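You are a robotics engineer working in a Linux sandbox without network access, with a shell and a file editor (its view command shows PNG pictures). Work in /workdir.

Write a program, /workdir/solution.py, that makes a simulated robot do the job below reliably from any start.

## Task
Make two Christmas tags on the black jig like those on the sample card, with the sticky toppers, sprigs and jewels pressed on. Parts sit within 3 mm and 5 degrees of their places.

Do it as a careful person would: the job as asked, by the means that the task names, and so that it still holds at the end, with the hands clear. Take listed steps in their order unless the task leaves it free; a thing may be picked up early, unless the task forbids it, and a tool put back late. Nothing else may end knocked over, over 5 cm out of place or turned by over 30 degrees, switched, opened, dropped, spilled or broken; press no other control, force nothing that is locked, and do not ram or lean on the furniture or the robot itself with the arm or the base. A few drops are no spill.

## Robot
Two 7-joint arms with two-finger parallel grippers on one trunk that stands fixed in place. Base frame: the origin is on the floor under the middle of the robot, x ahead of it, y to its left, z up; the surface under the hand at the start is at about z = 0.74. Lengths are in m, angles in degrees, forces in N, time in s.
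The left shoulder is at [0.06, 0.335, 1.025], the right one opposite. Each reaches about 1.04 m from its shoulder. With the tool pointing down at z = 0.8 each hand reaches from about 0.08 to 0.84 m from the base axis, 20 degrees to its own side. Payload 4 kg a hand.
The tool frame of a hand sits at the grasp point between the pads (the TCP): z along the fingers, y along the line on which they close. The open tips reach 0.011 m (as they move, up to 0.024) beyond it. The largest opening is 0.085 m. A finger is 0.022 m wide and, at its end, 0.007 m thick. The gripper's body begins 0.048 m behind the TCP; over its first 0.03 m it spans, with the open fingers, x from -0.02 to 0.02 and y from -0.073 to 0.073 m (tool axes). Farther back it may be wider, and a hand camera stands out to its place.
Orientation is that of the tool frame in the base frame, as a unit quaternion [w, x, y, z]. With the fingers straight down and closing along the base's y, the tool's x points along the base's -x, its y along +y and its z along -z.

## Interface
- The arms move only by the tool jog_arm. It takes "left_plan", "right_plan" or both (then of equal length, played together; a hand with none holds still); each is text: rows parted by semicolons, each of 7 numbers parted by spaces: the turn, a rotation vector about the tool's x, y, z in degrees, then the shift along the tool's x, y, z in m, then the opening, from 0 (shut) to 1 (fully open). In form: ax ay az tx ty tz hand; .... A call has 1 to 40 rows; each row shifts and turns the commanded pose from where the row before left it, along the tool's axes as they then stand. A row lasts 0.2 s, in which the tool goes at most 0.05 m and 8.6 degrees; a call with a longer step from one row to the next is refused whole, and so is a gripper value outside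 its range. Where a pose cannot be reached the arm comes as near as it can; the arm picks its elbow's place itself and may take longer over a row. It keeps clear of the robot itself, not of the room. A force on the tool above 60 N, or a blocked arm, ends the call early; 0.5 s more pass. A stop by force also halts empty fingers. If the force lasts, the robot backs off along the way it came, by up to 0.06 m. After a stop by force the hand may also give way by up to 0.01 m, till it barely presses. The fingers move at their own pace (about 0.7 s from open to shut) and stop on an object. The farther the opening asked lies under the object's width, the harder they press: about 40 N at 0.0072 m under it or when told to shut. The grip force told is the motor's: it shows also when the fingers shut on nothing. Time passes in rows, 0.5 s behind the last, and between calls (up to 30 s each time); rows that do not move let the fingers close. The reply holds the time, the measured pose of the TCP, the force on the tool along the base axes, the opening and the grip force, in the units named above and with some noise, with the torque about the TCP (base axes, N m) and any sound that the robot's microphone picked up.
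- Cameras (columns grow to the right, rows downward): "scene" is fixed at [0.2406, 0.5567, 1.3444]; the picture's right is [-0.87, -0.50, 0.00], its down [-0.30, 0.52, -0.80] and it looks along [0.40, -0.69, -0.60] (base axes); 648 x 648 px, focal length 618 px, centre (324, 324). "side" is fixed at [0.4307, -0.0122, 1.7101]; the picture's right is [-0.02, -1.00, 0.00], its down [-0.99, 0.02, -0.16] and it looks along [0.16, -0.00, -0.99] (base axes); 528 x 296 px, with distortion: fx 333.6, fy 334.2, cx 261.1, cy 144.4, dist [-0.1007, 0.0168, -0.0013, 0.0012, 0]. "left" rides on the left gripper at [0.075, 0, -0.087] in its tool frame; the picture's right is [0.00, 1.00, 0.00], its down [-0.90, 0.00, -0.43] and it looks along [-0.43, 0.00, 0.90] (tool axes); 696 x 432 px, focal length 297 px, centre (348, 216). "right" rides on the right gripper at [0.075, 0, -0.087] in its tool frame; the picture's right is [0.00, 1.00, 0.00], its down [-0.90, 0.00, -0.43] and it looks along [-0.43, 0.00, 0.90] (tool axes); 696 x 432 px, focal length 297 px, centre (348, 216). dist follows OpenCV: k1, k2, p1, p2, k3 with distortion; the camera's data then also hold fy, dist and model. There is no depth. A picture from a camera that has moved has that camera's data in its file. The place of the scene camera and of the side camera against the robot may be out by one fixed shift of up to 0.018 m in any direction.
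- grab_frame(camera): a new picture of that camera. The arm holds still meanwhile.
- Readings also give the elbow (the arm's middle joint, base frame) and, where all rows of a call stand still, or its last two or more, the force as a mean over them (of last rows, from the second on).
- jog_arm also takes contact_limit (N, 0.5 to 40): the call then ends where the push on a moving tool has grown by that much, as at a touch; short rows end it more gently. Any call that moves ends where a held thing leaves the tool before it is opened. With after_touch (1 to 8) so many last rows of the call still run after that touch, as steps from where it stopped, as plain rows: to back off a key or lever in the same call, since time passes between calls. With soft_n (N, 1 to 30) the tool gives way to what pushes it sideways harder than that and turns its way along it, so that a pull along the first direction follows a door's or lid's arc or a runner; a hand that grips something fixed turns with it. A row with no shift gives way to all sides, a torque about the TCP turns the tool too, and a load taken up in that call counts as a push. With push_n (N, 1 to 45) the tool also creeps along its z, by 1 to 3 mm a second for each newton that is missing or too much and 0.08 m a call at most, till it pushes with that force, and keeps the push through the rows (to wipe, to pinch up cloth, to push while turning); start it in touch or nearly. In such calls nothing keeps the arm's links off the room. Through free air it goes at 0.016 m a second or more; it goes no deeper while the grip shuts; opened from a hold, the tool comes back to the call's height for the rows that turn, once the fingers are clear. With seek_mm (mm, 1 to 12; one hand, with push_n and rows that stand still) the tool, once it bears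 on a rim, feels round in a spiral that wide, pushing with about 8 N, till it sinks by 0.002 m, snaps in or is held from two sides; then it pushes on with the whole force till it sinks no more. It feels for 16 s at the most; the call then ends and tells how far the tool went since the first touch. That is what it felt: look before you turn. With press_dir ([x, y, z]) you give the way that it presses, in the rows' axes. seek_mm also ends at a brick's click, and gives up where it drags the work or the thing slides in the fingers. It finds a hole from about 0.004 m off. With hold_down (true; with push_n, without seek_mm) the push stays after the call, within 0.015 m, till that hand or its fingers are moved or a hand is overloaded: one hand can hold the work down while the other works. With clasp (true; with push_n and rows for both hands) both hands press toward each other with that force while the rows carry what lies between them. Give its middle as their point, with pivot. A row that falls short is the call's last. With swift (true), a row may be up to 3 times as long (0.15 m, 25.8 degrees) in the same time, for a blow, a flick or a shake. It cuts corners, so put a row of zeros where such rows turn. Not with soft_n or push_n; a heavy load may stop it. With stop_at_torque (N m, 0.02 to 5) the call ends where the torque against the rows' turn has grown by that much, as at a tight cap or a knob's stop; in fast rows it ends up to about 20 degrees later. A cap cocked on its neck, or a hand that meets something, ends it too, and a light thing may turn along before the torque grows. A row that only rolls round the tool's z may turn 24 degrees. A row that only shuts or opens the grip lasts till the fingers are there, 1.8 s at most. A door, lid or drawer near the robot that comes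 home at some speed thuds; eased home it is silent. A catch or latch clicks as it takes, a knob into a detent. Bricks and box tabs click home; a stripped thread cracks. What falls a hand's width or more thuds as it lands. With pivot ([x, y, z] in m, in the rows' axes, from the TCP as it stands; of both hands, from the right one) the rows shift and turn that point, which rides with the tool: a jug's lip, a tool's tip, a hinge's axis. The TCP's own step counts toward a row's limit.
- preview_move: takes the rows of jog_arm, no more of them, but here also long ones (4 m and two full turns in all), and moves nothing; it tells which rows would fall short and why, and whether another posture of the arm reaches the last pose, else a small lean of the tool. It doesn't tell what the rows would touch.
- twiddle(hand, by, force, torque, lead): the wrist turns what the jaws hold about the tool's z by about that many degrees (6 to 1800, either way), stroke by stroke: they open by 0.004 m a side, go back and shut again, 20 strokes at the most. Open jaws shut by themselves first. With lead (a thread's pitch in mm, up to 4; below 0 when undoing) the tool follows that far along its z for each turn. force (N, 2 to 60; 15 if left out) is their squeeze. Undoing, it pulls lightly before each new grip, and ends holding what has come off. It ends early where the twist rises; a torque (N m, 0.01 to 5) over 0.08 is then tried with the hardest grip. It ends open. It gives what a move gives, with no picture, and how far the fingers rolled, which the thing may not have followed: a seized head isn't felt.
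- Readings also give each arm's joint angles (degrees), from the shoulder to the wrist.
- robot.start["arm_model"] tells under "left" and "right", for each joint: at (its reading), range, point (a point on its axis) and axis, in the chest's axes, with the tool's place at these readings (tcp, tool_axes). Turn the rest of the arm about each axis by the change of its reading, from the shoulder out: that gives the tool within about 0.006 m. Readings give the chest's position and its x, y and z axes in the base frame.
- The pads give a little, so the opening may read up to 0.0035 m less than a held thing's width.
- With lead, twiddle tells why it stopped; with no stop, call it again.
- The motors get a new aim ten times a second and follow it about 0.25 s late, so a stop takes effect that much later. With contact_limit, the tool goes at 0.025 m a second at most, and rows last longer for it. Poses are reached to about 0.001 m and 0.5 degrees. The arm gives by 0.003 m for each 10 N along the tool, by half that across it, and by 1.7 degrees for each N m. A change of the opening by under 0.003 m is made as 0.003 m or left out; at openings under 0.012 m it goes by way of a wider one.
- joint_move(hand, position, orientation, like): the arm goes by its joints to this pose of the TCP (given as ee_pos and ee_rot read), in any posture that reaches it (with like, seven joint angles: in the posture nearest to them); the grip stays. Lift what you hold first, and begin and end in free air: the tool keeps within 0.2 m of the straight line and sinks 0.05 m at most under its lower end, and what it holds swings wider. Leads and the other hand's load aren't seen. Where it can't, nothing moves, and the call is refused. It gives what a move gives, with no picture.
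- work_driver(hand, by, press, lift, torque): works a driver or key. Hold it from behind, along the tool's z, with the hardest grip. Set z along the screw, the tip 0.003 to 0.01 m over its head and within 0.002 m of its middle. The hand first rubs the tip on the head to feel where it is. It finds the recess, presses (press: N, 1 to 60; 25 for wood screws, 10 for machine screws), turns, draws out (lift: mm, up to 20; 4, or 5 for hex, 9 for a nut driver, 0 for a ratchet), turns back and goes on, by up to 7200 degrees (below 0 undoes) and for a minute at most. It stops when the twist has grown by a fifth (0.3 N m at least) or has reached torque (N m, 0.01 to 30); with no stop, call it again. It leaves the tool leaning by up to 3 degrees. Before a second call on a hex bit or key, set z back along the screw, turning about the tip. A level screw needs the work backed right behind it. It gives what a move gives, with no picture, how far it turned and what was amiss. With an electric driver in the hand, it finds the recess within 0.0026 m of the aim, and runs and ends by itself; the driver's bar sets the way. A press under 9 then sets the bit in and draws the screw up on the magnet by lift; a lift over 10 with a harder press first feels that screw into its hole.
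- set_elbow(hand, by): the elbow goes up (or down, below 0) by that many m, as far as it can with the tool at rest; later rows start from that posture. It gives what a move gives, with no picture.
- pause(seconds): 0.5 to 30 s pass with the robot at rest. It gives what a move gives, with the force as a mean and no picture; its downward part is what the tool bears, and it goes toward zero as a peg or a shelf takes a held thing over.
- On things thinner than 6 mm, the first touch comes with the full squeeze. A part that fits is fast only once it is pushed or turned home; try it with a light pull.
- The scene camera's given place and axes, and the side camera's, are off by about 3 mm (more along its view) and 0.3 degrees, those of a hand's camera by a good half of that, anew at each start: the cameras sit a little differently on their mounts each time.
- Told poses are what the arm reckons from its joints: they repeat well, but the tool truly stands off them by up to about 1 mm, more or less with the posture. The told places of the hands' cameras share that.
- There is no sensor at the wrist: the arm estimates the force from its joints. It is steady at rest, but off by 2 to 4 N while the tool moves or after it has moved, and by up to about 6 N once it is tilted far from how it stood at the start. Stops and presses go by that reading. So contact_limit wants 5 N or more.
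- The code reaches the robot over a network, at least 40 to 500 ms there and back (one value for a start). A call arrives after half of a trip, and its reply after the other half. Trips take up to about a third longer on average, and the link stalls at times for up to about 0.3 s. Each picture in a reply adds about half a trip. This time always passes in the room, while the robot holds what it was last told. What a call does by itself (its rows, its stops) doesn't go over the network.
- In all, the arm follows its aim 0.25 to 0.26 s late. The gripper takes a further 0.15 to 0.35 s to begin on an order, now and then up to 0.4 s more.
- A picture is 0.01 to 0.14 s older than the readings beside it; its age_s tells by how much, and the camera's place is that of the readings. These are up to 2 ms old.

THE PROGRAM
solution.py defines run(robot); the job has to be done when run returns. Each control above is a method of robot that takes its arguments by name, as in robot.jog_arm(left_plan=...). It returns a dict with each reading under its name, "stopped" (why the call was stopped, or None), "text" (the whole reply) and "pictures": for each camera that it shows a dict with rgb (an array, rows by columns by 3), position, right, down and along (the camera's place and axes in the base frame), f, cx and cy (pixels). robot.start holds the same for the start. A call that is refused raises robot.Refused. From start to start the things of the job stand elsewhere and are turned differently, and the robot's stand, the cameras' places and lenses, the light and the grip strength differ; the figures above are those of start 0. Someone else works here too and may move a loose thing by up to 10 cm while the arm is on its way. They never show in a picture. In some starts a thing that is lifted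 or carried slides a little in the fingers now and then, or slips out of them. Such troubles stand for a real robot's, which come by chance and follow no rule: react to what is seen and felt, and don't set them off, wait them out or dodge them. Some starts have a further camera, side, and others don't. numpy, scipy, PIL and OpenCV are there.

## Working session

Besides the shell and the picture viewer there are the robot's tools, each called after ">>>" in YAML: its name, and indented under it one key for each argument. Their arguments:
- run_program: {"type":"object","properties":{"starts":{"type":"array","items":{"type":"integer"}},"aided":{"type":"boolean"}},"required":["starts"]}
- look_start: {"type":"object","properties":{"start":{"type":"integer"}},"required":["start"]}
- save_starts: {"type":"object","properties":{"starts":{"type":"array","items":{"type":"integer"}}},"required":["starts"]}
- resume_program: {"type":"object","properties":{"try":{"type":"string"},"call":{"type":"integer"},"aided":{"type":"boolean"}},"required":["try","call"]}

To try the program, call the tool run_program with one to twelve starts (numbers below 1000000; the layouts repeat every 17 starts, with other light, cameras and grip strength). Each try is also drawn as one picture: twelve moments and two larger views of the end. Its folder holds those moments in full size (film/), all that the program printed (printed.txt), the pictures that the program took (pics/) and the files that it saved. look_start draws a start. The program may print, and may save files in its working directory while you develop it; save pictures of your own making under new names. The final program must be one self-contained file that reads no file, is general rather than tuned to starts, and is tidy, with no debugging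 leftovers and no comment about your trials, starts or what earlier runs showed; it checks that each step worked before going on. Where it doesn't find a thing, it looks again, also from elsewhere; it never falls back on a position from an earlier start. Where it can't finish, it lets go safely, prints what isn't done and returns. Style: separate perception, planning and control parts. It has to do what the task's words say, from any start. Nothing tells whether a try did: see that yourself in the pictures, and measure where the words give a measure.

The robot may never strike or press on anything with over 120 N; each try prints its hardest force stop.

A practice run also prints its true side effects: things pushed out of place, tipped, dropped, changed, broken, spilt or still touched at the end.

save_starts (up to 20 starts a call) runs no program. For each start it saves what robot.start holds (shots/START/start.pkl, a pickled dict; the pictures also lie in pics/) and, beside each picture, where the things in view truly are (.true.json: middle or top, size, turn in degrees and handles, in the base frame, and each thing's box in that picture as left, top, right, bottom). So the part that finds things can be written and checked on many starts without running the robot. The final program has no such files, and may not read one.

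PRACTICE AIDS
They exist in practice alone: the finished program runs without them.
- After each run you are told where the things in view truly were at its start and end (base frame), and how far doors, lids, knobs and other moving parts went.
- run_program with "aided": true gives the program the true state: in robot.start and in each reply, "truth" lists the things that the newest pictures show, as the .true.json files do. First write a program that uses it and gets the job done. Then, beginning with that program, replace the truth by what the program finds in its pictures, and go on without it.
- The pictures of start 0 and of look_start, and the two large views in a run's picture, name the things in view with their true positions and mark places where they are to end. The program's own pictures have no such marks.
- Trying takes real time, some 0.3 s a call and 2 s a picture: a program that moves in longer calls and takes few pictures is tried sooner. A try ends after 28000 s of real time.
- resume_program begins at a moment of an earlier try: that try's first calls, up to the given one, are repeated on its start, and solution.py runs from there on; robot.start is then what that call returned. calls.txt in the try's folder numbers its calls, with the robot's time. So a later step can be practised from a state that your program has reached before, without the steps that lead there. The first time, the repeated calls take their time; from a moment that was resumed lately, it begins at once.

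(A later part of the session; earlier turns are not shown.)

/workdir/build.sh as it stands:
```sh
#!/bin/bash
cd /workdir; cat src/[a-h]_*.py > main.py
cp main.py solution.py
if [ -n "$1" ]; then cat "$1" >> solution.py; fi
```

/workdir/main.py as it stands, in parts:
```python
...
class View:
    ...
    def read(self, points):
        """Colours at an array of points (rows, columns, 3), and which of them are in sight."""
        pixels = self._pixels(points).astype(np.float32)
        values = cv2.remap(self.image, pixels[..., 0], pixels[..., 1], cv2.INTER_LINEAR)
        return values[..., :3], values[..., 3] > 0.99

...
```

>>> run_program:
  starts: [126,127,128,129,130,131,132,133,134,135]

```text
start 126: the program ran to its end; ended at 946 s after 551 calls; force stops 0; side effects: none; picture: runs/118_start126/film.png
truly, at the start (base frame, m): thick rainbow tag middle [0.725, 0.205, 0.763], turned -89.0 degrees; white joy topper middle [0.575, 0.17, 0.765], turned -89.0 degrees; fir sprig middle [0.76, 0.134, 0.765], turned -89.0 degrees; berry sprig middle [0.706, 0.132, 0.765], turned -89.0 degrees; silver jewel middle [0.651, 0.131, 0.765], turned -89.0 degrees; thick burgundy tag middle [0.648, -0.244, 0.763], turned -90.0 degrees; gold joy topper middle [0.498, -0.212, 0.765], turned -90.0 degrees; gold jewel middle [0.682, -0.171, 0.765], turned -90.0 degrees; gold jewel middle [0.627, -0.171, 0.765], turned -90.0 degrees; gold jewel middle [0.572, -0.171, 0.765], turned -90.0 degrees; red album page middle [0.559, 0.33, 0.757], turned -90.0 degrees; gold album cover middle [0.645, 0.33, 0.757], turned -90.0 degrees; page rest middle [0.645, 0.33, 0.748], turned -90.0 degrees; rainbow trimmings board middle [0.66, 0.171, 0.751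], turned -89.0 degrees; blue album page middle [0.731, 0.33, 0.757], turned -90.0 degrees; album back middle [0.605, 0.51, 0.751], turned -90.0 degrees
truly, at the end (base frame, m): thick rainbow tag middle [0.575, 0.019, 0.757], turned -90.0 degrees; white joy topper middle [0.571, 0.019, 0.761], turned -90.0 degrees; fir sprig middle [0.606, 0.022, 0.76], turned -83.0 degrees; berry sprig middle [0.534, 0.028, 0.76], turned -90.0 degrees; silver jewel middle [0.543, 0.0, 0.761], turned -89.0 degrees; thick burgundy tag middle [0.574, -0.069, 0.757], turned -90.0 degrees; gold joy topper middle [0.571, -0.068, 0.761], turned -90.0 degrees; gold jewel middle [0.546, -0.085, 0.761], turned -89.0 degrees; gold jewel middle [0.534, -0.062, 0.761], turned -89.0 degrees; gold jewel middle [0.606, -0.053, 0.761], turned -90.0 degrees; letter r block middle [0.545, -0.405, 0.752], turned -88.0 degrees; letter s block middle [0.545, -0.34, 0.752], turned -85.0 degrees; red album page middle [0.559, 0.33, 0.757], turned -90.0 degrees; red wedge middle [0.625, -0.405, 0.75], turned -90.0 degrees; letter x block middle [0.625, -0.34, 0.752], turned -93.0 degrees; page rest middle [0.645, 0.33, 0.748], turned -90.0 degrees
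fir sprig on the rainbow tag: it slipped from the fingers
berry sprig on the rainbow tag: it clung to the fingers
Both tags are made.

start 127: the program ran to its end; ended at 953 s after 543 calls; force stops 0; side effects: none; picture: runs/118_start127/film.png
truly, at the start (base frame, m): thick rainbow tag middle [0.713, 0.131, 0.763], turned -93.0 degrees; white joy topper middle [0.562, 0.105, 0.765], turned -93.0 degrees; fir sprig middle [0.745, 0.058, 0.765], turned -93.0 degrees; berry sprig middle [0.69, 0.059, 0.765], turned -93.0 degrees; silver jewel middle [0.635, 0.062, 0.765], turned -93.0 degrees; thick burgundy tag middle [0.653, -0.301, 0.763], turned -95.0 degrees; gold joy topper middle [0.507, -0.254, 0.765], turned -95.0 degrees; gold jewel middle [0.695, -0.232, 0.765], turned -95.0 degrees; gold jewel middle [0.64, -0.227, 0.765], turned -95.0 degrees; gold jewel middle [0.586, -0.221, 0.765], turned -95.0 degrees; burgundy trimmings board middle [0.592, -0.262, 0.751], turned -95.0 degrees; rainbow trimmings board middle [0.647, 0.101, 0.751], turned -93.0 degrees; letter s block middle [0.595, -0.39, 0.752], turned -85.0 degrees; red album page middle [0.609, 0.28, 0.757], turned -90.0 degrees; letter r block middle [0.595, -0.455, 0.752], turned -88.0 degrees; letter x block middle [0.675, -0.39, 0.752], turned -93.0 degrees
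truly, at the end (base frame, m): thick rainbow tag middle [0.625, -0.031, 0.757], turned -90.0 degrees; white joy topper middle [0.62, -0.031, 0.761], turned -90.0 degrees; fir sprig middle [0.655, -0.028, 0.761], turned -83.0 degrees; berry sprig middle [0.583, -0.023, 0.76], turned -89.0 degrees; silver jewel middle [0.593, -0.05, 0.761], turned -89.0 degrees; thick burgundy tag middle [0.624, -0.119, 0.757], turned -90.0 degrees; gold joy topper middle [0.621, -0.118, 0.76], turned -90.0 degrees; gold jewel middle [0.595, -0.136, 0.761], turned -89.0 degrees; gold jewel middle [0.584, -0.112, 0.761], turned -89.0 degrees; gold jewel middle [0.656, -0.104, 0.761], turned -89.0 degrees; letter s block middle [0.595, -0.39, 0.752], turned -85.0 degrees; letter r block middle [0.595, -0.455, 0.752], turned -88.0 degrees; red album page middle [0.609, 0.28, 0.757], turned -90.0 degrees; burgundy trimmings board middle [0.592, -0.261, 0.751], turned -95.0 degrees; letter x block middle [0.675, -0.39, 0.752], turned -93.0 degrees; album back middle [0.655, 0.46, 0.751], turned -90.0 degrees
berry sprig on the rainbow tag: it clung to the fingers
silver jewel on the rainbow tag: it pushed the fingers apart
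gold jewel on the burgundy tag: it pushed the fingers apart
Both tags are made.

start 128: the program ran to its end; ended at 774 s after 459 calls; force stops 0; side effects: none; picture: runs/118_start128/film.png
truly, at the start (base frame, m): thick rainbow tag middle [0.596, 0.196, 0.763], turned -86.0 degrees; white joy topper middle [0.449, 0.152, 0.765], turned -86.0 degrees; fir sprig middle [0.636, 0.127, 0.765], turned -86.0 degrees; berry sprig middle [0.582, 0.122, 0.765], turned -86.0 degrees; silver jewel middle [0.527, 0.118, 0.765], turned -86.0 degrees; thick burgundy tag middle [0.638, -0.247, 0.763], turned -82.0 degrees; gold joy topper middle [0.485, -0.234, 0.765], turned -82.0 degrees; gold jewel middle [0.663, -0.17, 0.765], turned -82.0 degrees; gold jewel middle [0.609, -0.177, 0.765], turned -82.0 degrees; gold jewel middle [0.554, -0.185, 0.765], turned -82.0 degrees; burgundy trimmings board middle [0.569, -0.223, 0.751], turned -82.0 degrees; letter s block middle [0.545, -0.34, 0.752], turned -85.0 degrees; letter x block middle [0.625, -0.34, 0.752], turned -93.0 degrees; letter r block middle [0.545, -0.405, 0.752], turned -88.0 degrees; red wedge middle [0.625, -0.405, 0.75], turned -90.0 degrees; rainbow trimmings board middle [0.534, 0.158, 0.751], turned -86.0 degrees
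truly, at the end (base frame, m): thick rainbow tag middle [0.574, 0.019, 0.757], turned -90.0 degrees; white joy topper middle [0.57, 0.019, 0.76], turned -90.0 degrees; fir sprig middle [0.606, 0.022, 0.76], turned -83.0 degrees; berry sprig middle [0.532, 0.028, 0.761], turned -90.0 degrees; silver jewel middle [0.543, 0.0, 0.761], turned -90.0 degrees; thick burgundy tag middle [0.574, -0.068, 0.757], turned -90.0 degrees; gold joy topper middle [0.571, -0.068, 0.761], turned -89.0 degrees; gold jewel middle [0.606, -0.053, 0.761], turned -88.0 degrees; gold jewel middle [0.546, -0.086, 0.761], turned -88.0 degrees; gold jewel middle [0.533, -0.063, 0.761], turned -90.0 degrees; letter r block middle [0.545, -0.405, 0.752], turned -88.0 degrees; letter s block middle [0.545, -0.34, 0.752], turned -85.0 degrees; red album page middle [0.559, 0.33, 0.757], turned -90.0 degrees; red wedge middle [0.625, -0.405, 0.75], turned -90.0 degrees; letter x block middle [0.625, -0.34, 0.752], turned -93.0 degrees; burgundy trimmings board middle [0.57, -0.225, 0.751], turned -83.0 degrees
gold jewel on the burgundy tag: it pushed the fingers apart
Both tags are made.

start 129: the program ran to its end; ended at 2160 s after 590 calls; force stops 0; side effects: none; picture: runs/118_start129/film.png
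truly, at the start (base frame, m): thick rainbow tag middle [0.739, 0.29, 0.763], turned -90.0 degrees; white joy topper middle [0.589, 0.258, 0.765], turned -90.0 degrees; fir sprig middle [0.774, 0.218, 0.765], turned -90.0 degrees; berry sprig middle [0.719, 0.217, 0.765], turned -90.0 degrees; silver jewel middle [0.664, 0.217, 0.765], turned -90.0 degrees; thick burgundy tag middle [0.713, -0.172, 0.763], turned -99.0 degrees; gold joy topper middle [0.57, -0.117, 0.765], turned -99.0 degrees; gold jewel middle [0.759, -0.105, 0.765], turned -99.0 degrees; gold jewel middle [0.705, -0.097, 0.765], turned -99.0 degrees; gold jewel middle [0.65, -0.088, 0.765], turned -99.0 degrees; letter s block middle [0.545, -0.24, 0.752], turned -85.0 degrees; letter x block middle [0.625, -0.24, 0.752], turned -93.0 degrees; letter r block middle [0.545, -0.305, 0.752], turned -88.0 degrees; burgundy trimmings board middle [0.654, -0.129, 0.751], turned -99.0 degrees; red wedge middle [0.625, -0.305, 0.75], turned -90.0 degrees; letter e block middle [0.705, -0.24, 0.752], turned -95.0 degrees
truly, at the end (base frame, m): thick rainbow tag middle [0.573, 0.153, 0.776], turned 91.0 degrees; white joy topper middle [0.589, 0.258, 0.765], turned -90.0 degrees; fir sprig middle [0.774, 0.218, 0.765], turned -90.0 degrees; berry sprig middle [0.719, 0.217, 0.765], turned -90.0 degrees; silver jewel middle [0.664, 0.217, 0.765], turned -90.0 degrees; thick burgundy tag middle [0.574, 0.032, 0.757], turned -90.0 degrees; gold joy topper middle [0.571, 0.033, 0.76], turned -90.0 degrees; gold jewel middle [0.546, 0.014, 0.761], turned -90.0 degrees; gold jewel middle [0.607, 0.046, 0.761], turned -89.0 degrees; gold jewel middle [0.533, 0.039, 0.761], turned -89.0 degrees; red album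 page middle [0.559, 0.43, 0.757], turned -90.0 degrees; letter r block middle [0.545, -0.305, 0.752], turned -88.0 degrees; letter s block middle [0.545, -0.24, 0.752], turned -85.0 degrees; type holder middle [0.605, -0.43, 0.748], turned -90.0 degrees; red wedge middle [0.625, -0.305, 0.75], turned -90.0 degrees; gold album cover middle [0.645, 0.43, 0.757], turned -90.0 degrees
rainbow tag: it slipped from the fingers
rainbow tag: it was not found within reach
rainbow tag: it was not found within reach
rainbow tag: it was not found within reach
Not done: rainbow tag, berry sprig on the rainbow tag, fir sprig on the rainbow tag, white topper on the rainbow tag, silver jewel on the rainbow tag

start 130: the program ran to its end; ended at 782 s after 434 calls; force stops 0; side effects: none; picture: runs/118_start130/film.png
truly, at the start (base frame, m): thick rainbow tag middle [0.561, 0.198, 0.763], turned -81.0 degrees; white joy topper middle [0.418, 0.142, 0.765], turned -81.0 degrees; fir sprig middle [0.607, 0.133, 0.765], turned -81.0 degrees; berry sprig middle [0.552, 0.123, 0.765], turned -81.0 degrees; silver jewel middle [0.498, 0.114, 0.765], turned -81.0 degrees; thick burgundy tag middle [0.659, -0.264, 0.763], turned -88.0 degrees; gold joy topper middle [0.508, -0.237, 0.765], turned -88.0 degrees; gold jewel middle [0.691, -0.19, 0.765], turned -88.0 degrees; gold jewel middle [0.636, -0.192, 0.765], turned -88.0 degrees; gold jewel middle [0.581, -0.194, 0.765], turned -88.0 degrees; red album page middle [0.509, 0.33, 0.757], turned -90.0 degrees; rainbow trimmings board middle [0.502, 0.155, 0.751], turned -81.0 degrees; gold album cover middle [0.595, 0.33, 0.757], turned -90.0 degrees; page rest middle [0.595, 0.33, 0.748], turned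 -90.0 degrees; blue album page middle [0.681, 0.33, 0.757], turned -90.0 degrees; letter s block middle [0.495, -0.34, 0.752], turned -85.0 degrees
truly, at the end (base frame, m): thick rainbow tag middle [0.524, 0.019, 0.757], turned -90.0 degrees; white joy topper middle [0.52, 0.018, 0.76], turned -90.0 degrees; fir sprig middle [0.556, 0.022, 0.761], turned -82.0 degrees; berry sprig middle [0.483, 0.028, 0.761], turned -90.0 degrees; silver jewel middle [0.492, 0.0, 0.761], turned -90.0 degrees; thick burgundy tag middle [0.524, -0.068, 0.757], turned -90.0 degrees; gold joy topper middle [0.52, -0.069, 0.76], turned -90.0 degrees; gold jewel middle [0.495, -0.086, 0.761], turned -89.0 degrees; gold jewel middle [0.482, -0.063, 0.761], turned -89.0 degrees; gold jewel middle [0.555, -0.054, 0.761], turned -88.0 degrees; letter r block middle [0.495, -0.405, 0.752], turned -88.0 degrees; red album page middle [0.509, 0.33, 0.757], turned -90.0 degrees; letter s block middle [0.495, -0.34, 0.752], turned -85.0 degrees; red wedge middle [0.575, -0.405, 0.75], turned -90.0 degrees; letter x block middle [0.575, -0.34, 0.752], turned -93.0 degrees; gold album cover middle [0.595, 0.33, 0.757], turned -90.0 degrees
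Both tags are made.

start 131: the program ran to its end; ended at 1221 s after 695 calls; force stops 0; side effects: none; picture: runs/118_start131/film.png
truly, at the start (base frame, m): thick rainbow tag middle [0.621, 0.181, 0.763], turned -89.0 degrees; white joy topper middle [0.471, 0.146, 0.765], turned -89.0 degrees; fir sprig middle [0.657, 0.11, 0.765], turned -89.0 degrees; berry sprig middle [0.602, 0.108, 0.765], turned -89.0 degrees; silver jewel middle [0.547, 0.107, 0.765], turned -89.0 degrees; thick burgundy tag middle [0.642, -0.265, 0.763], turned -95.0 degrees; gold joy topper middle [0.495, -0.219, 0.765], turned -95.0 degrees; gold jewel middle [0.683, -0.195, 0.765], turned -95.0 degrees; gold jewel middle [0.628, -0.19, 0.765], turned -95.0 degrees; gold jewel middle [0.573, -0.186, 0.765], turned -95.0 degrees; rainbow trimmings board middle [0.556, 0.147, 0.751], turned -89.0 degrees; burgundy trimmings board middle [0.58, -0.226, 0.751], turned -95.0 degrees; red album page middle [0.509, 0.33, 0.757], turned -90.0 degrees; gold album cover middle [0.595, 0.33, 0.757], turned -90.0 degrees; letter s block middle [0.495, -0.34, 0.752], turned -85.0 degrees; page rest middle [0.595, 0.33, 0.748], turned -90.0 degrees
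truly, at the end (base frame, m): thick rainbow tag middle [0.524, 0.019, 0.757], turned -90.0 degrees; white joy topper middle [0.521, 0.019, 0.761], turned -90.0 degrees; fir sprig middle [0.555, 0.022, 0.76], turned -82.0 degrees; berry sprig middle [0.484, 0.028, 0.761], turned -89.0 degrees; silver jewel middle [0.493, 0.0, 0.761], turned -90.0 degrees; thick burgundy tag middle [0.524, -0.069, 0.757], turned -90.0 degrees; gold joy topper middle [0.521, -0.069, 0.761], turned -90.0 degrees; gold jewel middle [0.482, -0.064, 0.761], turned -84.0 degrees; gold jewel middle [0.495, -0.085, 0.761], turned -89.0 degrees; gold jewel middle [0.555, -0.055, 0.761], turned -91.0 degrees; letter r block middle [0.495, -0.405, 0.752], turned -88.0 degrees; letter s block middle [0.495, -0.34, 0.752], turned -85.0 degrees; red album page middle [0.509, 0.33, 0.757], turned -90.0 degrees; red wedge middle [0.575, -0.405, 0.75], turned -90.0 degrees; letter x block middle [0.575, -0.34, 0.752], turned -93.0 degrees; gold album cover middle [0.595, 0.33, 0.757], turned -90.0 degrees
gold jewel on the burgundy tag: it pushed the fingers apart
gold topper on the burgundy tag: it clung to the fingers
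gold jewel on the burgundy tag: it clung to the fingers
gold jewel on the burgundy tag: it clung to the fingers
Both tags are made.

start 132: the program ran to its end; ended at 868 s after 489 calls; force stops 0; side effects: none; picture: runs/118_start132/film.png
truly, at the start (base frame, m): thick rainbow tag middle [0.748, 0.143, 0.763], turned -92.0 degrees; white joy topper middle [0.597, 0.115, 0.765], turned -92.0 degrees; fir sprig middle [0.781, 0.07, 0.765], turned -92.0 degrees; berry sprig middle [0.726, 0.071, 0.765], turned -92.0 degrees; silver jewel middle [0.671, 0.073, 0.765], turned -92.0 degrees; thick burgundy tag middle [0.707, -0.313, 0.763], turned -92.0 degrees; gold joy topper middle [0.558, -0.274, 0.765], turned -92.0 degrees; gold jewel middle [0.744, -0.241, 0.765], turned -92.0 degrees; gold jewel middle [0.689, -0.239, 0.765], turned -92.0 degrees; gold jewel middle [0.634, -0.237, 0.765], turned -92.0 degrees; burgundy trimmings board middle [0.643, -0.277, 0.751], turned -92.0 degrees; red album page middle [0.659, 0.28, 0.757], turned -90.0 degrees; rainbow trimmings board middle [0.682, 0.112, 0.751], turned -92.0 degrees; letter s block middle [0.645, -0.39, 0.752], turned -85.0 degrees; gold album cover middle [0.745, 0.28, 0.757], turned -90.0 degrees; page rest middle [0.745, 0.28, 0.748], turned -90.0 degrees
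truly, at the end (base frame, m): thick rainbow tag middle [0.674, -0.031, 0.757], turned -90.0 degrees; white joy topper middle [0.669, -0.032, 0.761], turned -90.0 degrees; fir sprig middle [0.705, -0.028, 0.761], turned -82.0 degrees; berry sprig middle [0.633, -0.022, 0.761], turned -90.0 degrees; silver jewel middle [0.643, -0.048, 0.761], turned -90.0 degrees; thick burgundy tag middle [0.674, -0.119, 0.757], turned -90.0 degrees; gold joy topper middle [0.671, -0.118, 0.761], turned -90.0 degrees; gold jewel middle [0.646, -0.136, 0.761], turned -89.0 degrees; gold jewel middle [0.706, -0.103, 0.761], turned -89.0 degrees; gold jewel middle [0.633, -0.113, 0.761], turned -89.0 degrees; letter s block middle [0.645, -0.39, 0.752], turned -85.0 degrees; letter r block middle [0.645, -0.455, 0.752], turned -88.0 degrees; burgundy trimmings board middle [0.643, -0.278, 0.751], turned -92.0 degrees; red album page middle [0.659, 0.28, 0.757], turned -90.0 degrees; album back middle [0.705, 0.46, 0.751], turned -90.0 degrees; letter x block middle [0.725, -0.39, 0.752], turned -93.0 degrees
silver jewel on the rainbow tag: it pushed the fingers apart
gold jewel on the burgundy tag: it pushed the fingers apart
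Both tags are made.

start 133: the program ran to its end; ended at 740 s after 430 calls; force stops 0; side effects: none; picture: runs/118_start133/film.png
truly, at the start (base frame, m): thick rainbow tag middle [0.586, 0.147, 0.763], turned -86.0 degrees; white joy topper middle [0.438, 0.104, 0.765], turned -86.0 degrees; fir sprig middle [0.625, 0.078, 0.765], turned -86.0 degrees; berry sprig middle [0.571, 0.073, 0.765], turned -86.0 degrees; silver jewel middle [0.516, 0.069, 0.765], turned -86.0 degrees; thick burgundy tag middle [0.599, -0.316, 0.763], turned -102.0 degrees; gold joy topper middle [0.459, -0.254, 0.765], turned -102.0 degrees; gold jewel middle [0.648, -0.252, 0.765], turned -102.0 degrees; gold jewel middle [0.594, -0.241, 0.765], turned -102.0 degrees; gold jewel middle [0.54, -0.23, 0.765], turned -102.0 degrees; red album page middle [0.509, 0.28, 0.757], turned -90.0 degrees; rainbow trimmings board middle [0.523, 0.11, 0.751], turned -86.0 degrees; burgundy trimmings board middle [0.542, -0.271, 0.751], turned -102.0 degrees; gold album cover middle [0.595, 0.28, 0.757], turned -90.0 degrees; page rest middle [0.595, 0.28, 0.748], turned -90.0 degrees; letter s block middle [0.495, -0.39, 0.752], turned -85.0 degrees
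truly, at the end (base frame, m): thick rainbow tag middle [0.524, -0.031, 0.757], turned -90.0 degrees; white joy topper middle [0.52, -0.031, 0.761], turned -90.0 degrees; fir sprig middle [0.555, -0.028, 0.761], turned -82.0 degrees; berry sprig middle [0.484, -0.022, 0.76], turned -90.0 degrees; silver jewel middle [0.492, -0.05, 0.761], turned -90.0 degrees; thick burgundy tag middle [0.524, -0.117, 0.757], turned -90.0 degrees; gold joy topper middle [0.52, -0.118, 0.76], turned -90.0 degrees; gold jewel middle [0.495, -0.135, 0.761], turned -88.0 degrees; gold jewel middle [0.483, -0.112, 0.761], turned -89.0 degrees; gold jewel middle [0.556, -0.104, 0.761], turned -90.0 degrees; letter s block middle [0.495, -0.39, 0.752], turned -85.0 degrees; letter r block middle [0.495, -0.455, 0.752], turned -88.0 degrees; red album page middle [0.509, 0.28, 0.757], turned -90.0 degrees; letter x block middle [0.575, -0.39, 0.752], turned -93.0 degrees; burgundy trimmings board middle [0.542, -0.271, 0.751], turned -102.0 degrees; album back middle [0.555, 0.46, 0.751], turned -90.0 degrees
gold jewel on the burgundy tag: it pushed the fingers apart
Both tags are made.

start 134: the program ran to its end; ended at 1383 s after 711 calls; force stops 0; side effects: none; picture: runs/118_start134/film.png
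truly, at the start (base frame, m): thick rainbow tag middle [0.632, 0.286, 0.763], turned -96.0 degrees; white joy topper middle [0.48, 0.27, 0.765], turned -96.0 degrees; fir sprig middle [0.66, 0.211, 0.765], turned -96.0 degrees; berry sprig middle [0.605, 0.216, 0.765], turned -96.0 degrees; silver jewel middle [0.55, 0.222, 0.765], turned -96.0 degrees; thick burgundy tag middle [0.765, -0.155, 0.763], turned -84.0 degrees; gold joy topper middle [0.612, -0.138, 0.765], turned -84.0 degrees; gold jewel middle [0.792, -0.079, 0.765], turned -84.0 degrees; gold jewel middle [0.738, -0.085, 0.765], turned -84.0 degrees; gold jewel middle [0.683, -0.09, 0.765], turned -84.0 degrees; letter s block middle [0.595, -0.24, 0.752], turned -85.0 degrees; red album page middle [0.609, 0.43, 0.757], turned -90.0 degrees; letter r block middle [0.595, -0.305, 0.752], turned -88.0 degrees; rainbow trimmings board middle [0.564, 0.261, 0.751], turned -96.0 degrees; letter x block middle [0.675, -0.24, 0.752], turned -93.0 degrees; gold album cover middle [0.695, 0.43, 0.757], turned -90.0 degrees
truly, at the end (base frame, m): thick rainbow tag middle [0.624, 0.119, 0.757], turned -90.0 degrees; white joy topper middle [0.621, 0.119, 0.761], turned -90.0 degrees; fir sprig middle [0.656, 0.121, 0.761], turned -82.0 degrees; berry sprig middle [0.583, 0.128, 0.76], turned -90.0 degrees; silver jewel middle [0.593, 0.1, 0.761], turned -90.0 degrees; thick burgundy tag middle [0.624, 0.032, 0.757], turned -89.0 degrees; gold joy topper middle [0.62, 0.032, 0.76], turned -89.0 degrees; gold jewel middle [0.596, 0.014, 0.761], turned -88.0 degrees; gold jewel middle [0.583, 0.038, 0.761], turned -87.0 degrees; gold jewel middle [0.656, 0.046, 0.761], turned 22.0 degrees; red album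 page middle [0.609, 0.43, 0.757], turned -90.0 degrees; letter r block middle [0.595, -0.305, 0.752], turned -88.0 degrees; rainbow trimmings board middle [0.564, 0.261, 0.751], turned -96.0 degrees; letter s block middle [0.595, -0.24, 0.752], turned -85.0 degrees; type holder middle [0.655, -0.43, 0.748], turned -90.0 degrees; red wedge middle [0.675, -0.305, 0.75], turned -90.0 degrees
gold topper on the burgundy tag: it slipped from the fingers
gold topper on the burgundy tag: it slipped from the fingers
gold topper on the burgundy tag: its tag is not on the pins
gold jewel on the burgundy tag: it slipped from the fingers
gold jewel on the burgundy tag: it had to be set straight first
gold jewel on the burgundy tag: it had to be set straight first
gold jewel on the burgundy tag: it slipped from the fingers
Both tags are made.

start 135: the program ran to its end; ended at 895 s after 457 calls; force stops 0; side effects: none; picture: runs/118_start135/film.png
truly, at the start (base frame, m): thick rainbow tag middle [0.714, 0.159, 0.763], turned -89.0 degrees; white joy topper middle [0.565, 0.124, 0.765], turned -89.0 degrees; fir sprig middle [0.75, 0.088, 0.765], turned -89.0 degrees; berry sprig middle [0.695, 0.086, 0.765], turned -89.0 degrees; silver jewel middle [0.64, 0.085, 0.765], turned -89.0 degrees; thick burgundy tag middle [0.721, -0.297, 0.763], turned -87.0 degrees; gold joy topper middle [0.569, -0.274, 0.765], turned -87.0 degrees; gold jewel middle [0.751, -0.223, 0.765], turned -87.0 degrees; gold jewel middle [0.697, -0.226, 0.765], turned -87.0 degrees; gold jewel middle [0.642, -0.229, 0.765], turned -87.0 degrees; red album page middle [0.609, 0.28, 0.757], turned -90.0 degrees; rainbow trimmings board middle [0.65, 0.125, 0.751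], turned -89.0 degrees; gold album cover middle [0.695, 0.28, 0.757], turned -90.0 degrees; page rest middle [0.695, 0.28, 0.748], turned -90.0 degrees; blue album page middle [0.781, 0.28, 0.757], turned -90.0 degrees; album back middle [0.655, 0.46, 0.751], turned -90.0 degrees
truly, at the end (base frame, m): thick rainbow tag middle [0.624, -0.031, 0.757], turned -90.0 degrees; white joy topper middle [0.62, -0.031, 0.761], turned -90.0 degrees; fir sprig middle [0.655, -0.028, 0.76], turned -82.0 degrees; berry sprig middle [0.583, -0.023, 0.76], turned -90.0 degrees; silver jewel middle [0.594, -0.051, 0.761], turned -88.0 degrees; thick burgundy tag middle [0.624, -0.118, 0.757], turned -89.0 degrees; gold joy topper middle [0.621, -0.117, 0.76], turned -89.0 degrees; gold jewel middle [0.596, -0.135, 0.761], turned -89.0 degrees; gold jewel middle [0.583, -0.111, 0.761], turned -90.0 degrees; gold jewel middle [0.656, -0.103, 0.761], turned -89.0 degrees; letter s block middle [0.595, -0.39, 0.752], turned -85.0 degrees; letter r block middle [0.595, -0.455, 0.752], turned -88.0 degrees; red album page middle [0.609, 0.28, 0.757], turned -90.0 degrees; letter x block middle [0.675, -0.39, 0.752], turned -93.0 degrees; album back middle [0.655, 0.46, 0.751], turned -90.0 degrees; burgundy trimmings board middle [0.654, -0.268, 0.751], turned -87.0 degrees
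Both tags are made.
```

```bash
cd /workdir && ./py - <<'E'
s=open('/workdir/tmp/chk92.py').read()
i=s.index('D={'); j=s.index('R=[')
D='''D={
126:"575 19 -90;571 19 -90;606 22 -83;534 28 -90;543 0 -89;574 -69 -90;571 -68 -90;546 -85 -89;534 -62 -89;606 -53 -90",
127:"625 -31 -90;620 -31 -90;655 -28 -83;583 -23 -89;593 -50 -89;624 -119 -90;621 -118 -90;595 -136 -89;584 -112 -89;656 -104 -89",
128:"574 19 -90;570 19 -90;606 22 -83;532 28 -90;543 0 -90;574 -68 -90;571 -68 -89;606 -53 -88;546 -86 -88;533 -63 -90",
130:"524 19 -90;520 18 -90;556 22 -82;483 28 -90;492 0 -90;524 -68 -90;520 -69 -90;495 -86 -89;482 -63 -89;555 -54 -88",
131:"524 19 -90;521 19 -90;555 22 -82;484 28 -89;493 0 -90;524 -69 -90;521 -69 -90;482 -64 -84;495 -85 -89;555 -55 -91",
132:"674 -31 -90;669 -32 -90;705 -28 -82;633 -22 -90;643 -48 -90;674 -119 -90;671 -118 -90;646 -136 -89;706 -103 -89;633 -113 -89",
133:"524 -31 -90;520 -31 -90;555 -28 -82;484 -22 -90;492 -50 -90;524 -117 -90;520 -118 -90;495 -135 -88;483 -112 -89;556 -104 -90",
134:"624 119 -90;621 119 -90;656 121 -82;583 128 -90;593 100 -90;624 32 -89;620 32 -89;596 14 -88;583 38 -87;656 46 22",
135:"624 -31 -90;620 -31 -90;655 -28 -82;583 -23 -90;594 -51 -88;624 -118 -89;621 -117 -89;596 -135 -89;583 -111 -90;656 -103 -89"}
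'''
open('/workdir/tmp/chk118.py','w').write(s[:i]+D+s[j:])
E
./py tmp/chk118.py; ./py tmp/endmont.py 118; for d in runs/118_*; do echo $d $(tail -1 $d/calls.txt); done; ls runs/118_start129/pics | grep left.png | sort -n | head -50 | tr '\n' ' '
```

```text
126 mm [0.2 0.4 0.7 1.6 1.4 1.6 1.3 2.1] deg [ 0. -1.  0.  1.  0.  1.  1.  0.]
127 mm [0.8 0.7 1.2 1.6 1.4 0.2 1.3 1.2] deg [ 0. -1.  1.  1.  0.  1.  1.  1.]
128 mm [0.2 1.3 1.4 1.  1.2 1.2 1.3 1.1] deg [ 0. -1.  0.  0.  1.  2.  2.  0.]
130 mm [1.  1.3 0.7 1.6 1.3 0.8 1.6 0.2] deg [ 0. -0.  0.  0.  0.  1.  1.  2.]
131 mm [1.2 0.4 1.1 1.  1.2 1.6 1.2 0.2] deg [ 0. -0.  1.  0.  0.  6.  1. -1.]
132 mm [1.3 0.4 0.7 1.  1.4 1.  2.1 0.1] deg [ 0. -0.  0.  0.  0.  1.  1.  1.]
133 mm [0.2 0.4 1.1 1.6 1.3 0.8 1.1 1.4] deg [ 0. -0.  0.  0.  0.  2.  1.  0.]
134 mm [1.2 1.8 0.7 1.  0.3 0.8 0.6 1.2] deg [ 0. -0.  0.  0.  0.  1.  2.  3.]
135 mm [0.2 0.4 0.4 2.2 1.4 1.  1.6 1.1] deg [ 0. -0.  0.  2.  0.  0. -1.  0.]
runs/118_start126 551 946.1 s jog_arm
runs/118_start127 543 953.0 s jog_arm
runs/118_start128 459 773.6 s jog_arm
runs/118_start129 590 2160.1 s jog_arm
runs/118_start130 434 781.4 s jog_arm
runs/118_start131 695 1221.1 s jog_arm
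runs/118_start132 489 867.7 s jog_arm
runs/118_start133 430 739.7 s jog_arm
runs/118_start134 711 1382.8 s jog_arm
runs/118_start135 457 894.9 s jog_arm
000_left.png 009_left.png 043_left.png 046_left.png 048_left.png 051_left.png 054_left.png 087_left.png 092_left.png 094_left.png 102_left.png 111_left.png 113_left.png 116_left.png 118_left.png 121_left.png 124_left.png 127_left.png 130_left.png 134_left.png 137_left.png 140_left.png 144_left.png 147_left.png 150_left.png 153_left.png 157_left.png 160_left.png 163_left.png 167_left.png 170_left.png 172_left.png 175_left.png 178_left.png 181_left.png 184_left.png 188_left.png 191_left.png 194_left.png 198_left.png 200_left.png 204_left.png 207_left.png 210_left.png 213_left.png 216_left.png 219_left.png 223_left.png 226_left.png 229_left.png /workdir/tmp/endmont.py:15: RuntimeWarning: divide by zero encountered in scalar divide
  row.append(np.clip(t*(220/np.percentile(t,98)),0,255).astype('u1'))
/workdir/tmp/endmont.py:15: RuntimeWarning: invalid value encountered in multiply
  row.append(np.clip(t*(220/np.percentile(t,98)),0,255).astype('u1'))
/workdir/tmp/endmont.py:15: RuntimeWarning: invalid value encountered in cast
  row.append(np.clip(t*(220/np.percentile(t,98)),0,255).astype('u1'))
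```

View /workdir/tmp/endmont.png

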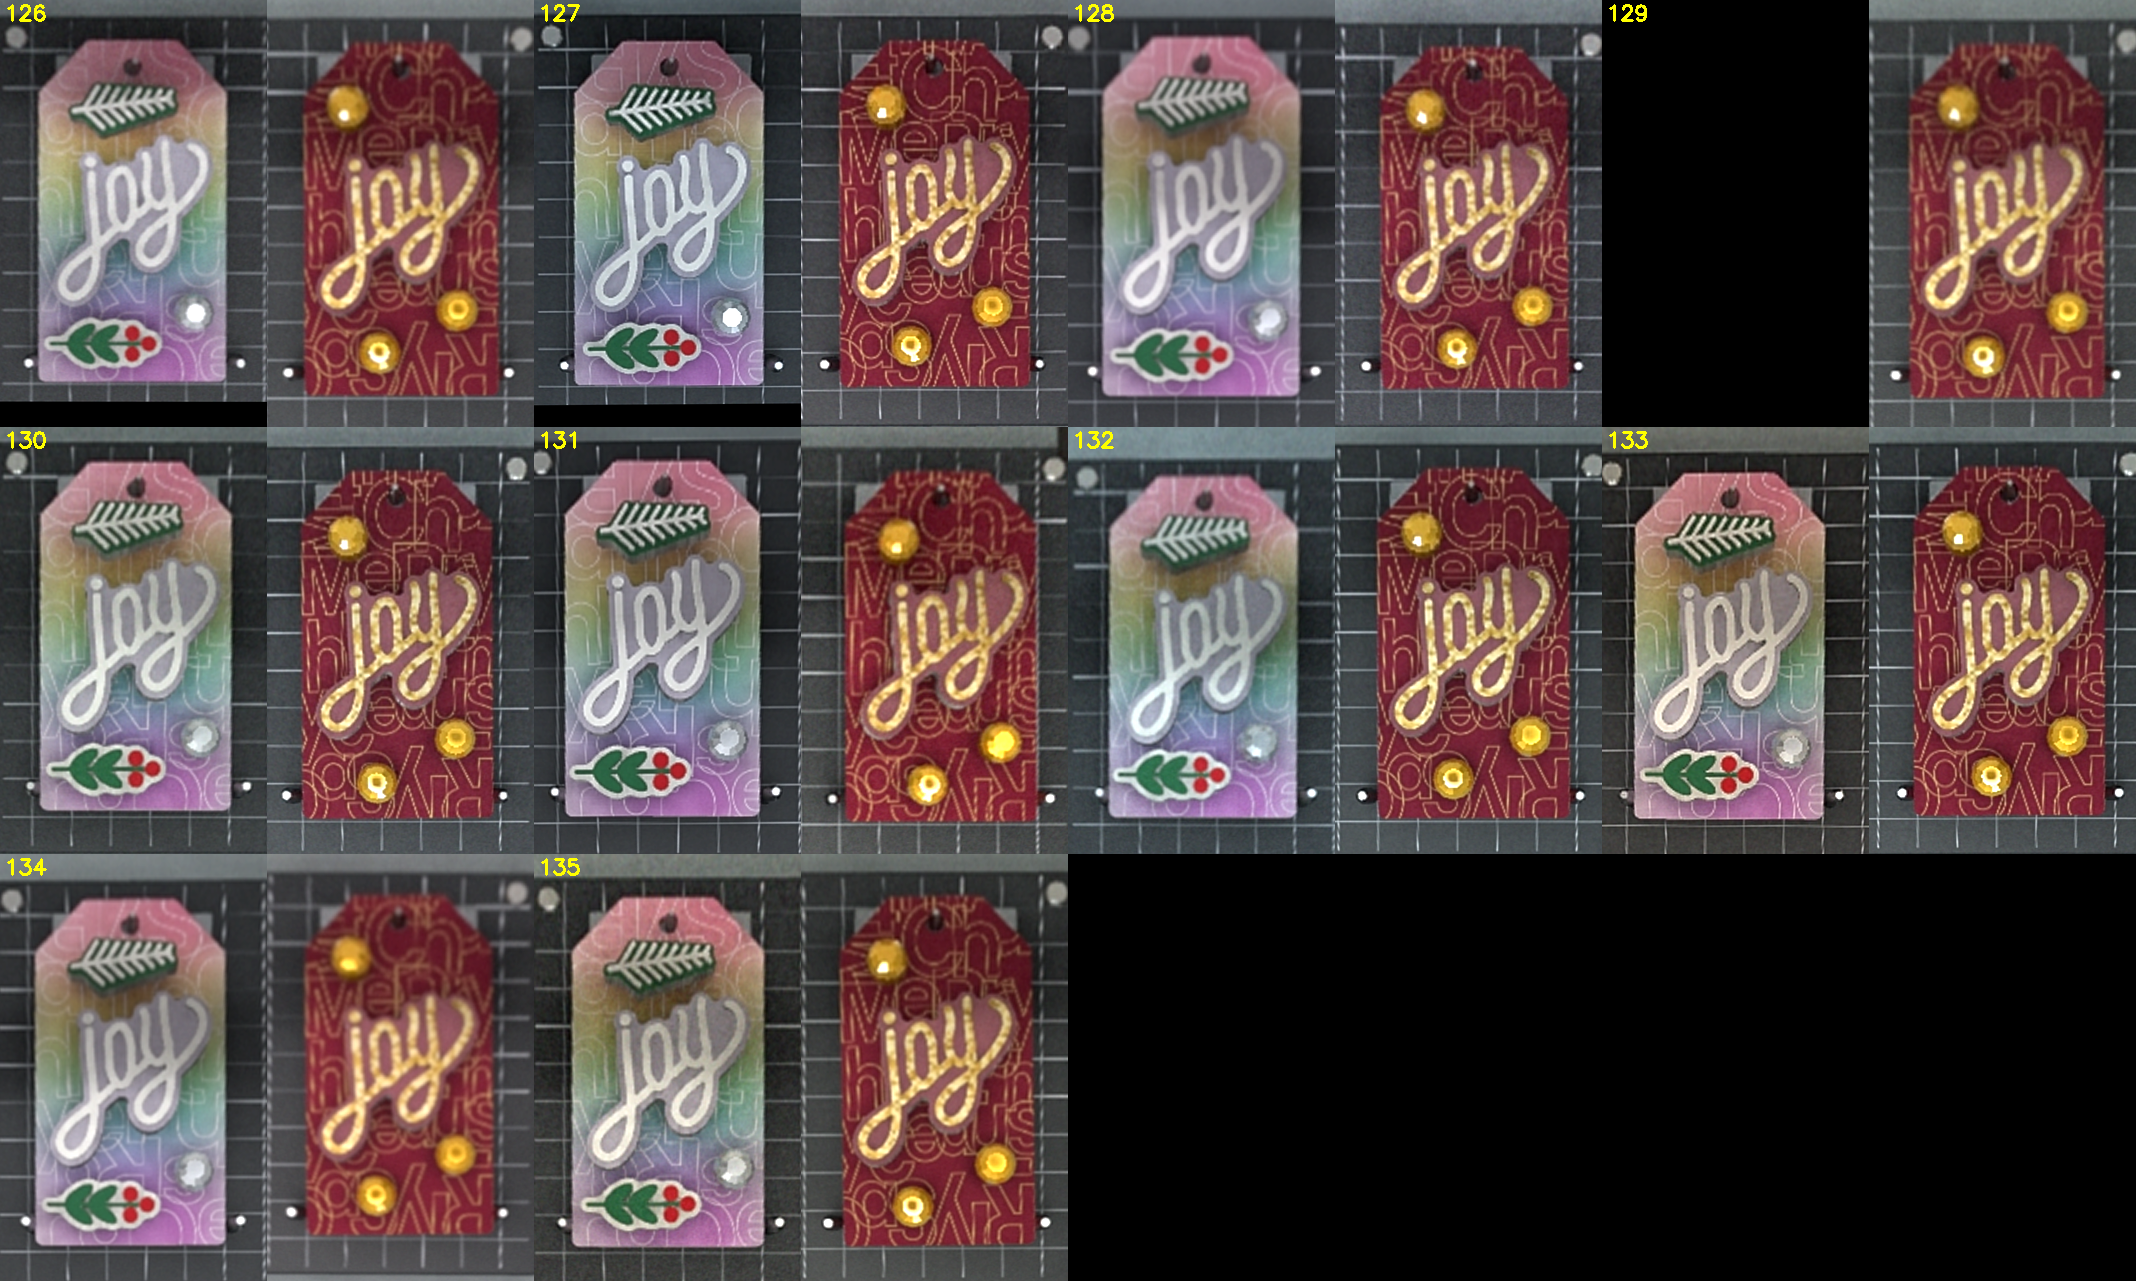

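View /workdir/runs/118_start129/film.png

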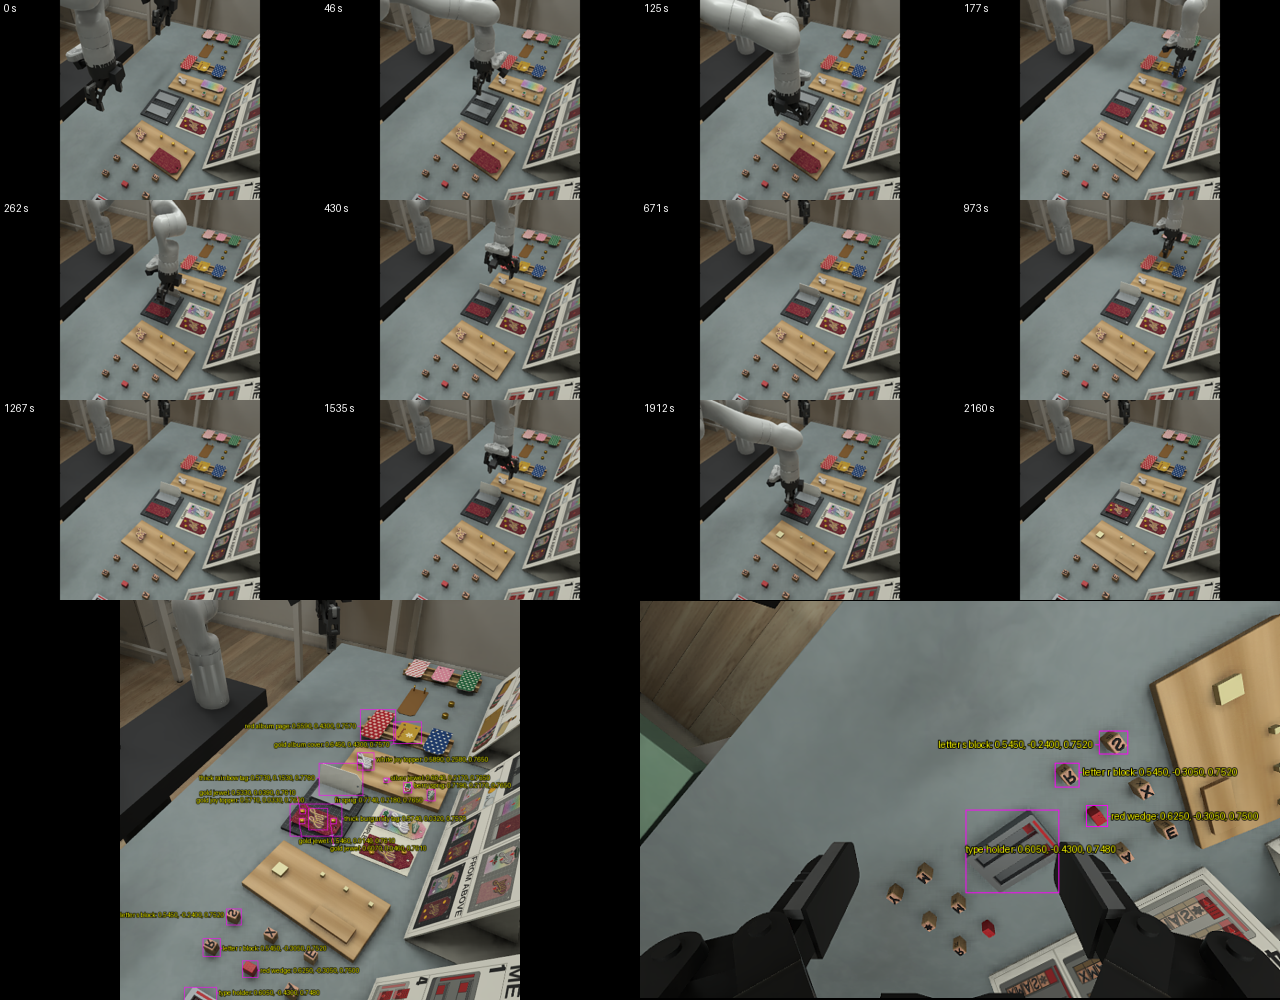

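```bash
cd /workdir && cmp solution.py runs/118_start126/solution.py && ./build.sh bond.py && tail -3 solution.py | cut -c1-100
```

```text
                arm.move((np.array([.40, side * .15, .80, 0]), 0), step=.02); arm.feel_down(.75, ste
                arm.park()
        except Trouble as e: print('BONDS test broke off:', e); arm.release(); arm.park()
```

>>> resume_program:
  try: "118_start130"
  call: 434
  aided: true

```text
start 130: the program ran to its end; ended at 848 s after 30 calls; force stops 0; side effects: joy burgundy is still touched; picture: runs/119_start130/film.png
truly, at the start (base frame, m): thick rainbow tag middle [0.561, 0.198, 0.763], turned -81.0 degrees; white joy topper middle [0.418, 0.142, 0.765], turned -81.0 degrees; fir sprig middle [0.607, 0.133, 0.765], turned -81.0 degrees; berry sprig middle [0.552, 0.123, 0.765], turned -81.0 degrees; silver jewel middle [0.498, 0.114, 0.765], turned -81.0 degrees; thick burgundy tag middle [0.659, -0.264, 0.763], turned -88.0 degrees; gold joy topper middle [0.508, -0.237, 0.765], turned -88.0 degrees; gold jewel middle [0.691, -0.19, 0.765], turned -88.0 degrees; gold jewel middle [0.636, -0.192, 0.765], turned -88.0 degrees; gold jewel middle [0.581, -0.194, 0.765], turned -88.0 degrees; red album page middle [0.509, 0.33, 0.757], turned -90.0 degrees; rainbow trimmings board middle [0.502, 0.155, 0.751], turned -81.0 degrees; gold album cover middle [0.595, 0.33, 0.757], turned -90.0 degrees; page rest middle [0.595, 0.33, 0.748], turned -90.0 degrees; blue album page middle [0.681, 0.33, 0.757], turned -90.0 degrees; letter s block middle [0.495, -0.34, 0.752], turned -85.0 degrees
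truly, at the end (base frame, m): thick rainbow tag middle [0.4, 0.15, 0.762], turned -90.0 degrees; white joy topper middle [0.395, 0.149, 0.764], turned -90.0 degrees; fir sprig middle [0.43, 0.153, 0.773], turned -82.0 degrees; berry sprig middle [0.359, 0.159, 0.756], turned -89.0 degrees; silver jewel middle [0.369, 0.131, 0.758], turned -89.0 degrees; thick burgundy tag middle [0.633, -0.2, 0.947], turned -90.0 degrees; gold joy topper middle [0.629, -0.2, 0.944], turned -90.0 degrees; gold jewel middle [0.624, -0.217, 0.919], turned -89.0 degrees; gold jewel middle [0.621, -0.194, 0.906], turned -89.0 degrees; gold jewel middle [0.634, -0.185, 0.979], turned -89.0 degrees; burgundy trimmings board middle [0.593, -0.234, 0.751], turned -88.0 degrees; letter e block middle [0.655, -0.34, 0.752], turned -95.0 degrees; letter x block middle [0.575, -0.34, 0.752], turned -93.0 degrees; red album page middle [0.509, 0.33, 0.757], turned -90.0 degrees; letter s block middle [0.495, -0.34, 0.752], turned -85.0 degrees; sample card middle [0.685, -0.025, 0.745], turned -90.0 degrees
FINAL thick rainbow tag z [0.756, 0.758] white jo 1.0/0, fir spri 1.3/-0, berry 0.7/0, silver j 1.6/0
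BONDS tilt 80 moved on the tag, mm: white jo 0.0, fir spri 0.2, berry sp 0.1, silver j 0.9
FINAL thick burgundy tag z [0.756, 0.758] gold joy 1.3/1, gold jew 0.8/1, gold jew 1.6/1, gold jew 0.2/2
BONDS tilt 80 moved on the tag, mm: gold joy 1.0, gold jew 1.1, gold jew 1.2, gold jew 1.3
```

>>> resume_program:
  try: "118_start135"
  call: 457
  aided: true

```text
start 135: the program ran to its end; ended at 972 s after 32 calls; force stops 0; side effects: joy burgundy is still touched; picture: runs/120_start135/film.png
truly, at the start (base frame, m): thick rainbow tag middle [0.714, 0.159, 0.763], turned -89.0 degrees; white joy topper middle [0.565, 0.124, 0.765], turned -89.0 degrees; fir sprig middle [0.75, 0.088, 0.765], turned -89.0 degrees; berry sprig middle [0.695, 0.086, 0.765], turned -89.0 degrees; silver jewel middle [0.64, 0.085, 0.765], turned -89.0 degrees; thick burgundy tag middle [0.721, -0.297, 0.763], turned -87.0 degrees; gold joy topper middle [0.569, -0.274, 0.765], turned -87.0 degrees; gold jewel middle [0.751, -0.223, 0.765], turned -87.0 degrees; gold jewel middle [0.697, -0.226, 0.765], turned -87.0 degrees; gold jewel middle [0.642, -0.229, 0.765], turned -87.0 degrees; red album page middle [0.609, 0.28, 0.757], turned -90.0 degrees; rainbow trimmings board middle [0.65, 0.125, 0.751], turned -89.0 degrees; gold album cover middle [0.695, 0.28, 0.757], turned -90.0 degrees; page rest middle [0.695, 0.28, 0.748], turned -90.0 degrees; blue album page middle [0.781, 0.28, 0.757], turned -90.0 degrees; album back middle [0.655, 0.46, 0.751], turned -90.0 degrees
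truly, at the end (base frame, m): thick rainbow tag middle [0.401, 0.151, 0.741], turned -90.0 degrees; white joy topper middle [0.397, 0.151, 0.745], turned -90.0 degrees; fir sprig middle [0.431, 0.153, 0.744], turned -82.0 degrees; berry sprig middle [0.36, 0.159, 0.744], turned -90.0 degrees; silver jewel middle [0.37, 0.131, 0.745], turned -88.0 degrees; thick burgundy tag middle [0.633, -0.201, 0.948], turned -90.0 degrees; gold joy topper middle [0.629, -0.2, 0.945], turned -90.0 degrees; gold jewel middle [0.624, -0.218, 0.92], turned -90.0 degrees; gold jewel middle [0.606, -0.174, 0.743], turned -86.0 degrees; gold jewel middle [0.634, -0.187, 0.98], turned -90.0 degrees; burgundy trimmings board middle [0.654, -0.268, 0.751], turned -87.0 degrees; letter s block middle [0.595, -0.39, 0.752], turned -85.0 degrees; letter x block middle [0.675, -0.39, 0.752], turned -93.0 degrees; sample card middle [0.785, -0.075, 0.745], turned -90.0 degrees; letter e block middle [0.755, -0.39, 0.752], turned -95.0 degrees; letter r block middle [0.595, -0.455, 0.752], turned -88.0 degrees
FINAL thick rainbow tag z [0.756, 0.758] white jo 0.2/0, fir spri 0.4/-0, berry 0.4/0, silver j 2.2/2
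BONDS tilt 80 moved on the tag, mm: white jo 0.7, fir spri 1.1, berry sp 0.4, silver j 0.5
FINAL thick burgundy tag z [0.756, 0.758] gold joy 1.4/1, gold jew 1.0/0, gold jew 1.6/-1, gold jew 1.1/0
BONDS tilt 80 moved on the tag, mm: gold joy 0.8, gold jew 1.0, gold jew 11.1, gold jew 0.6
```

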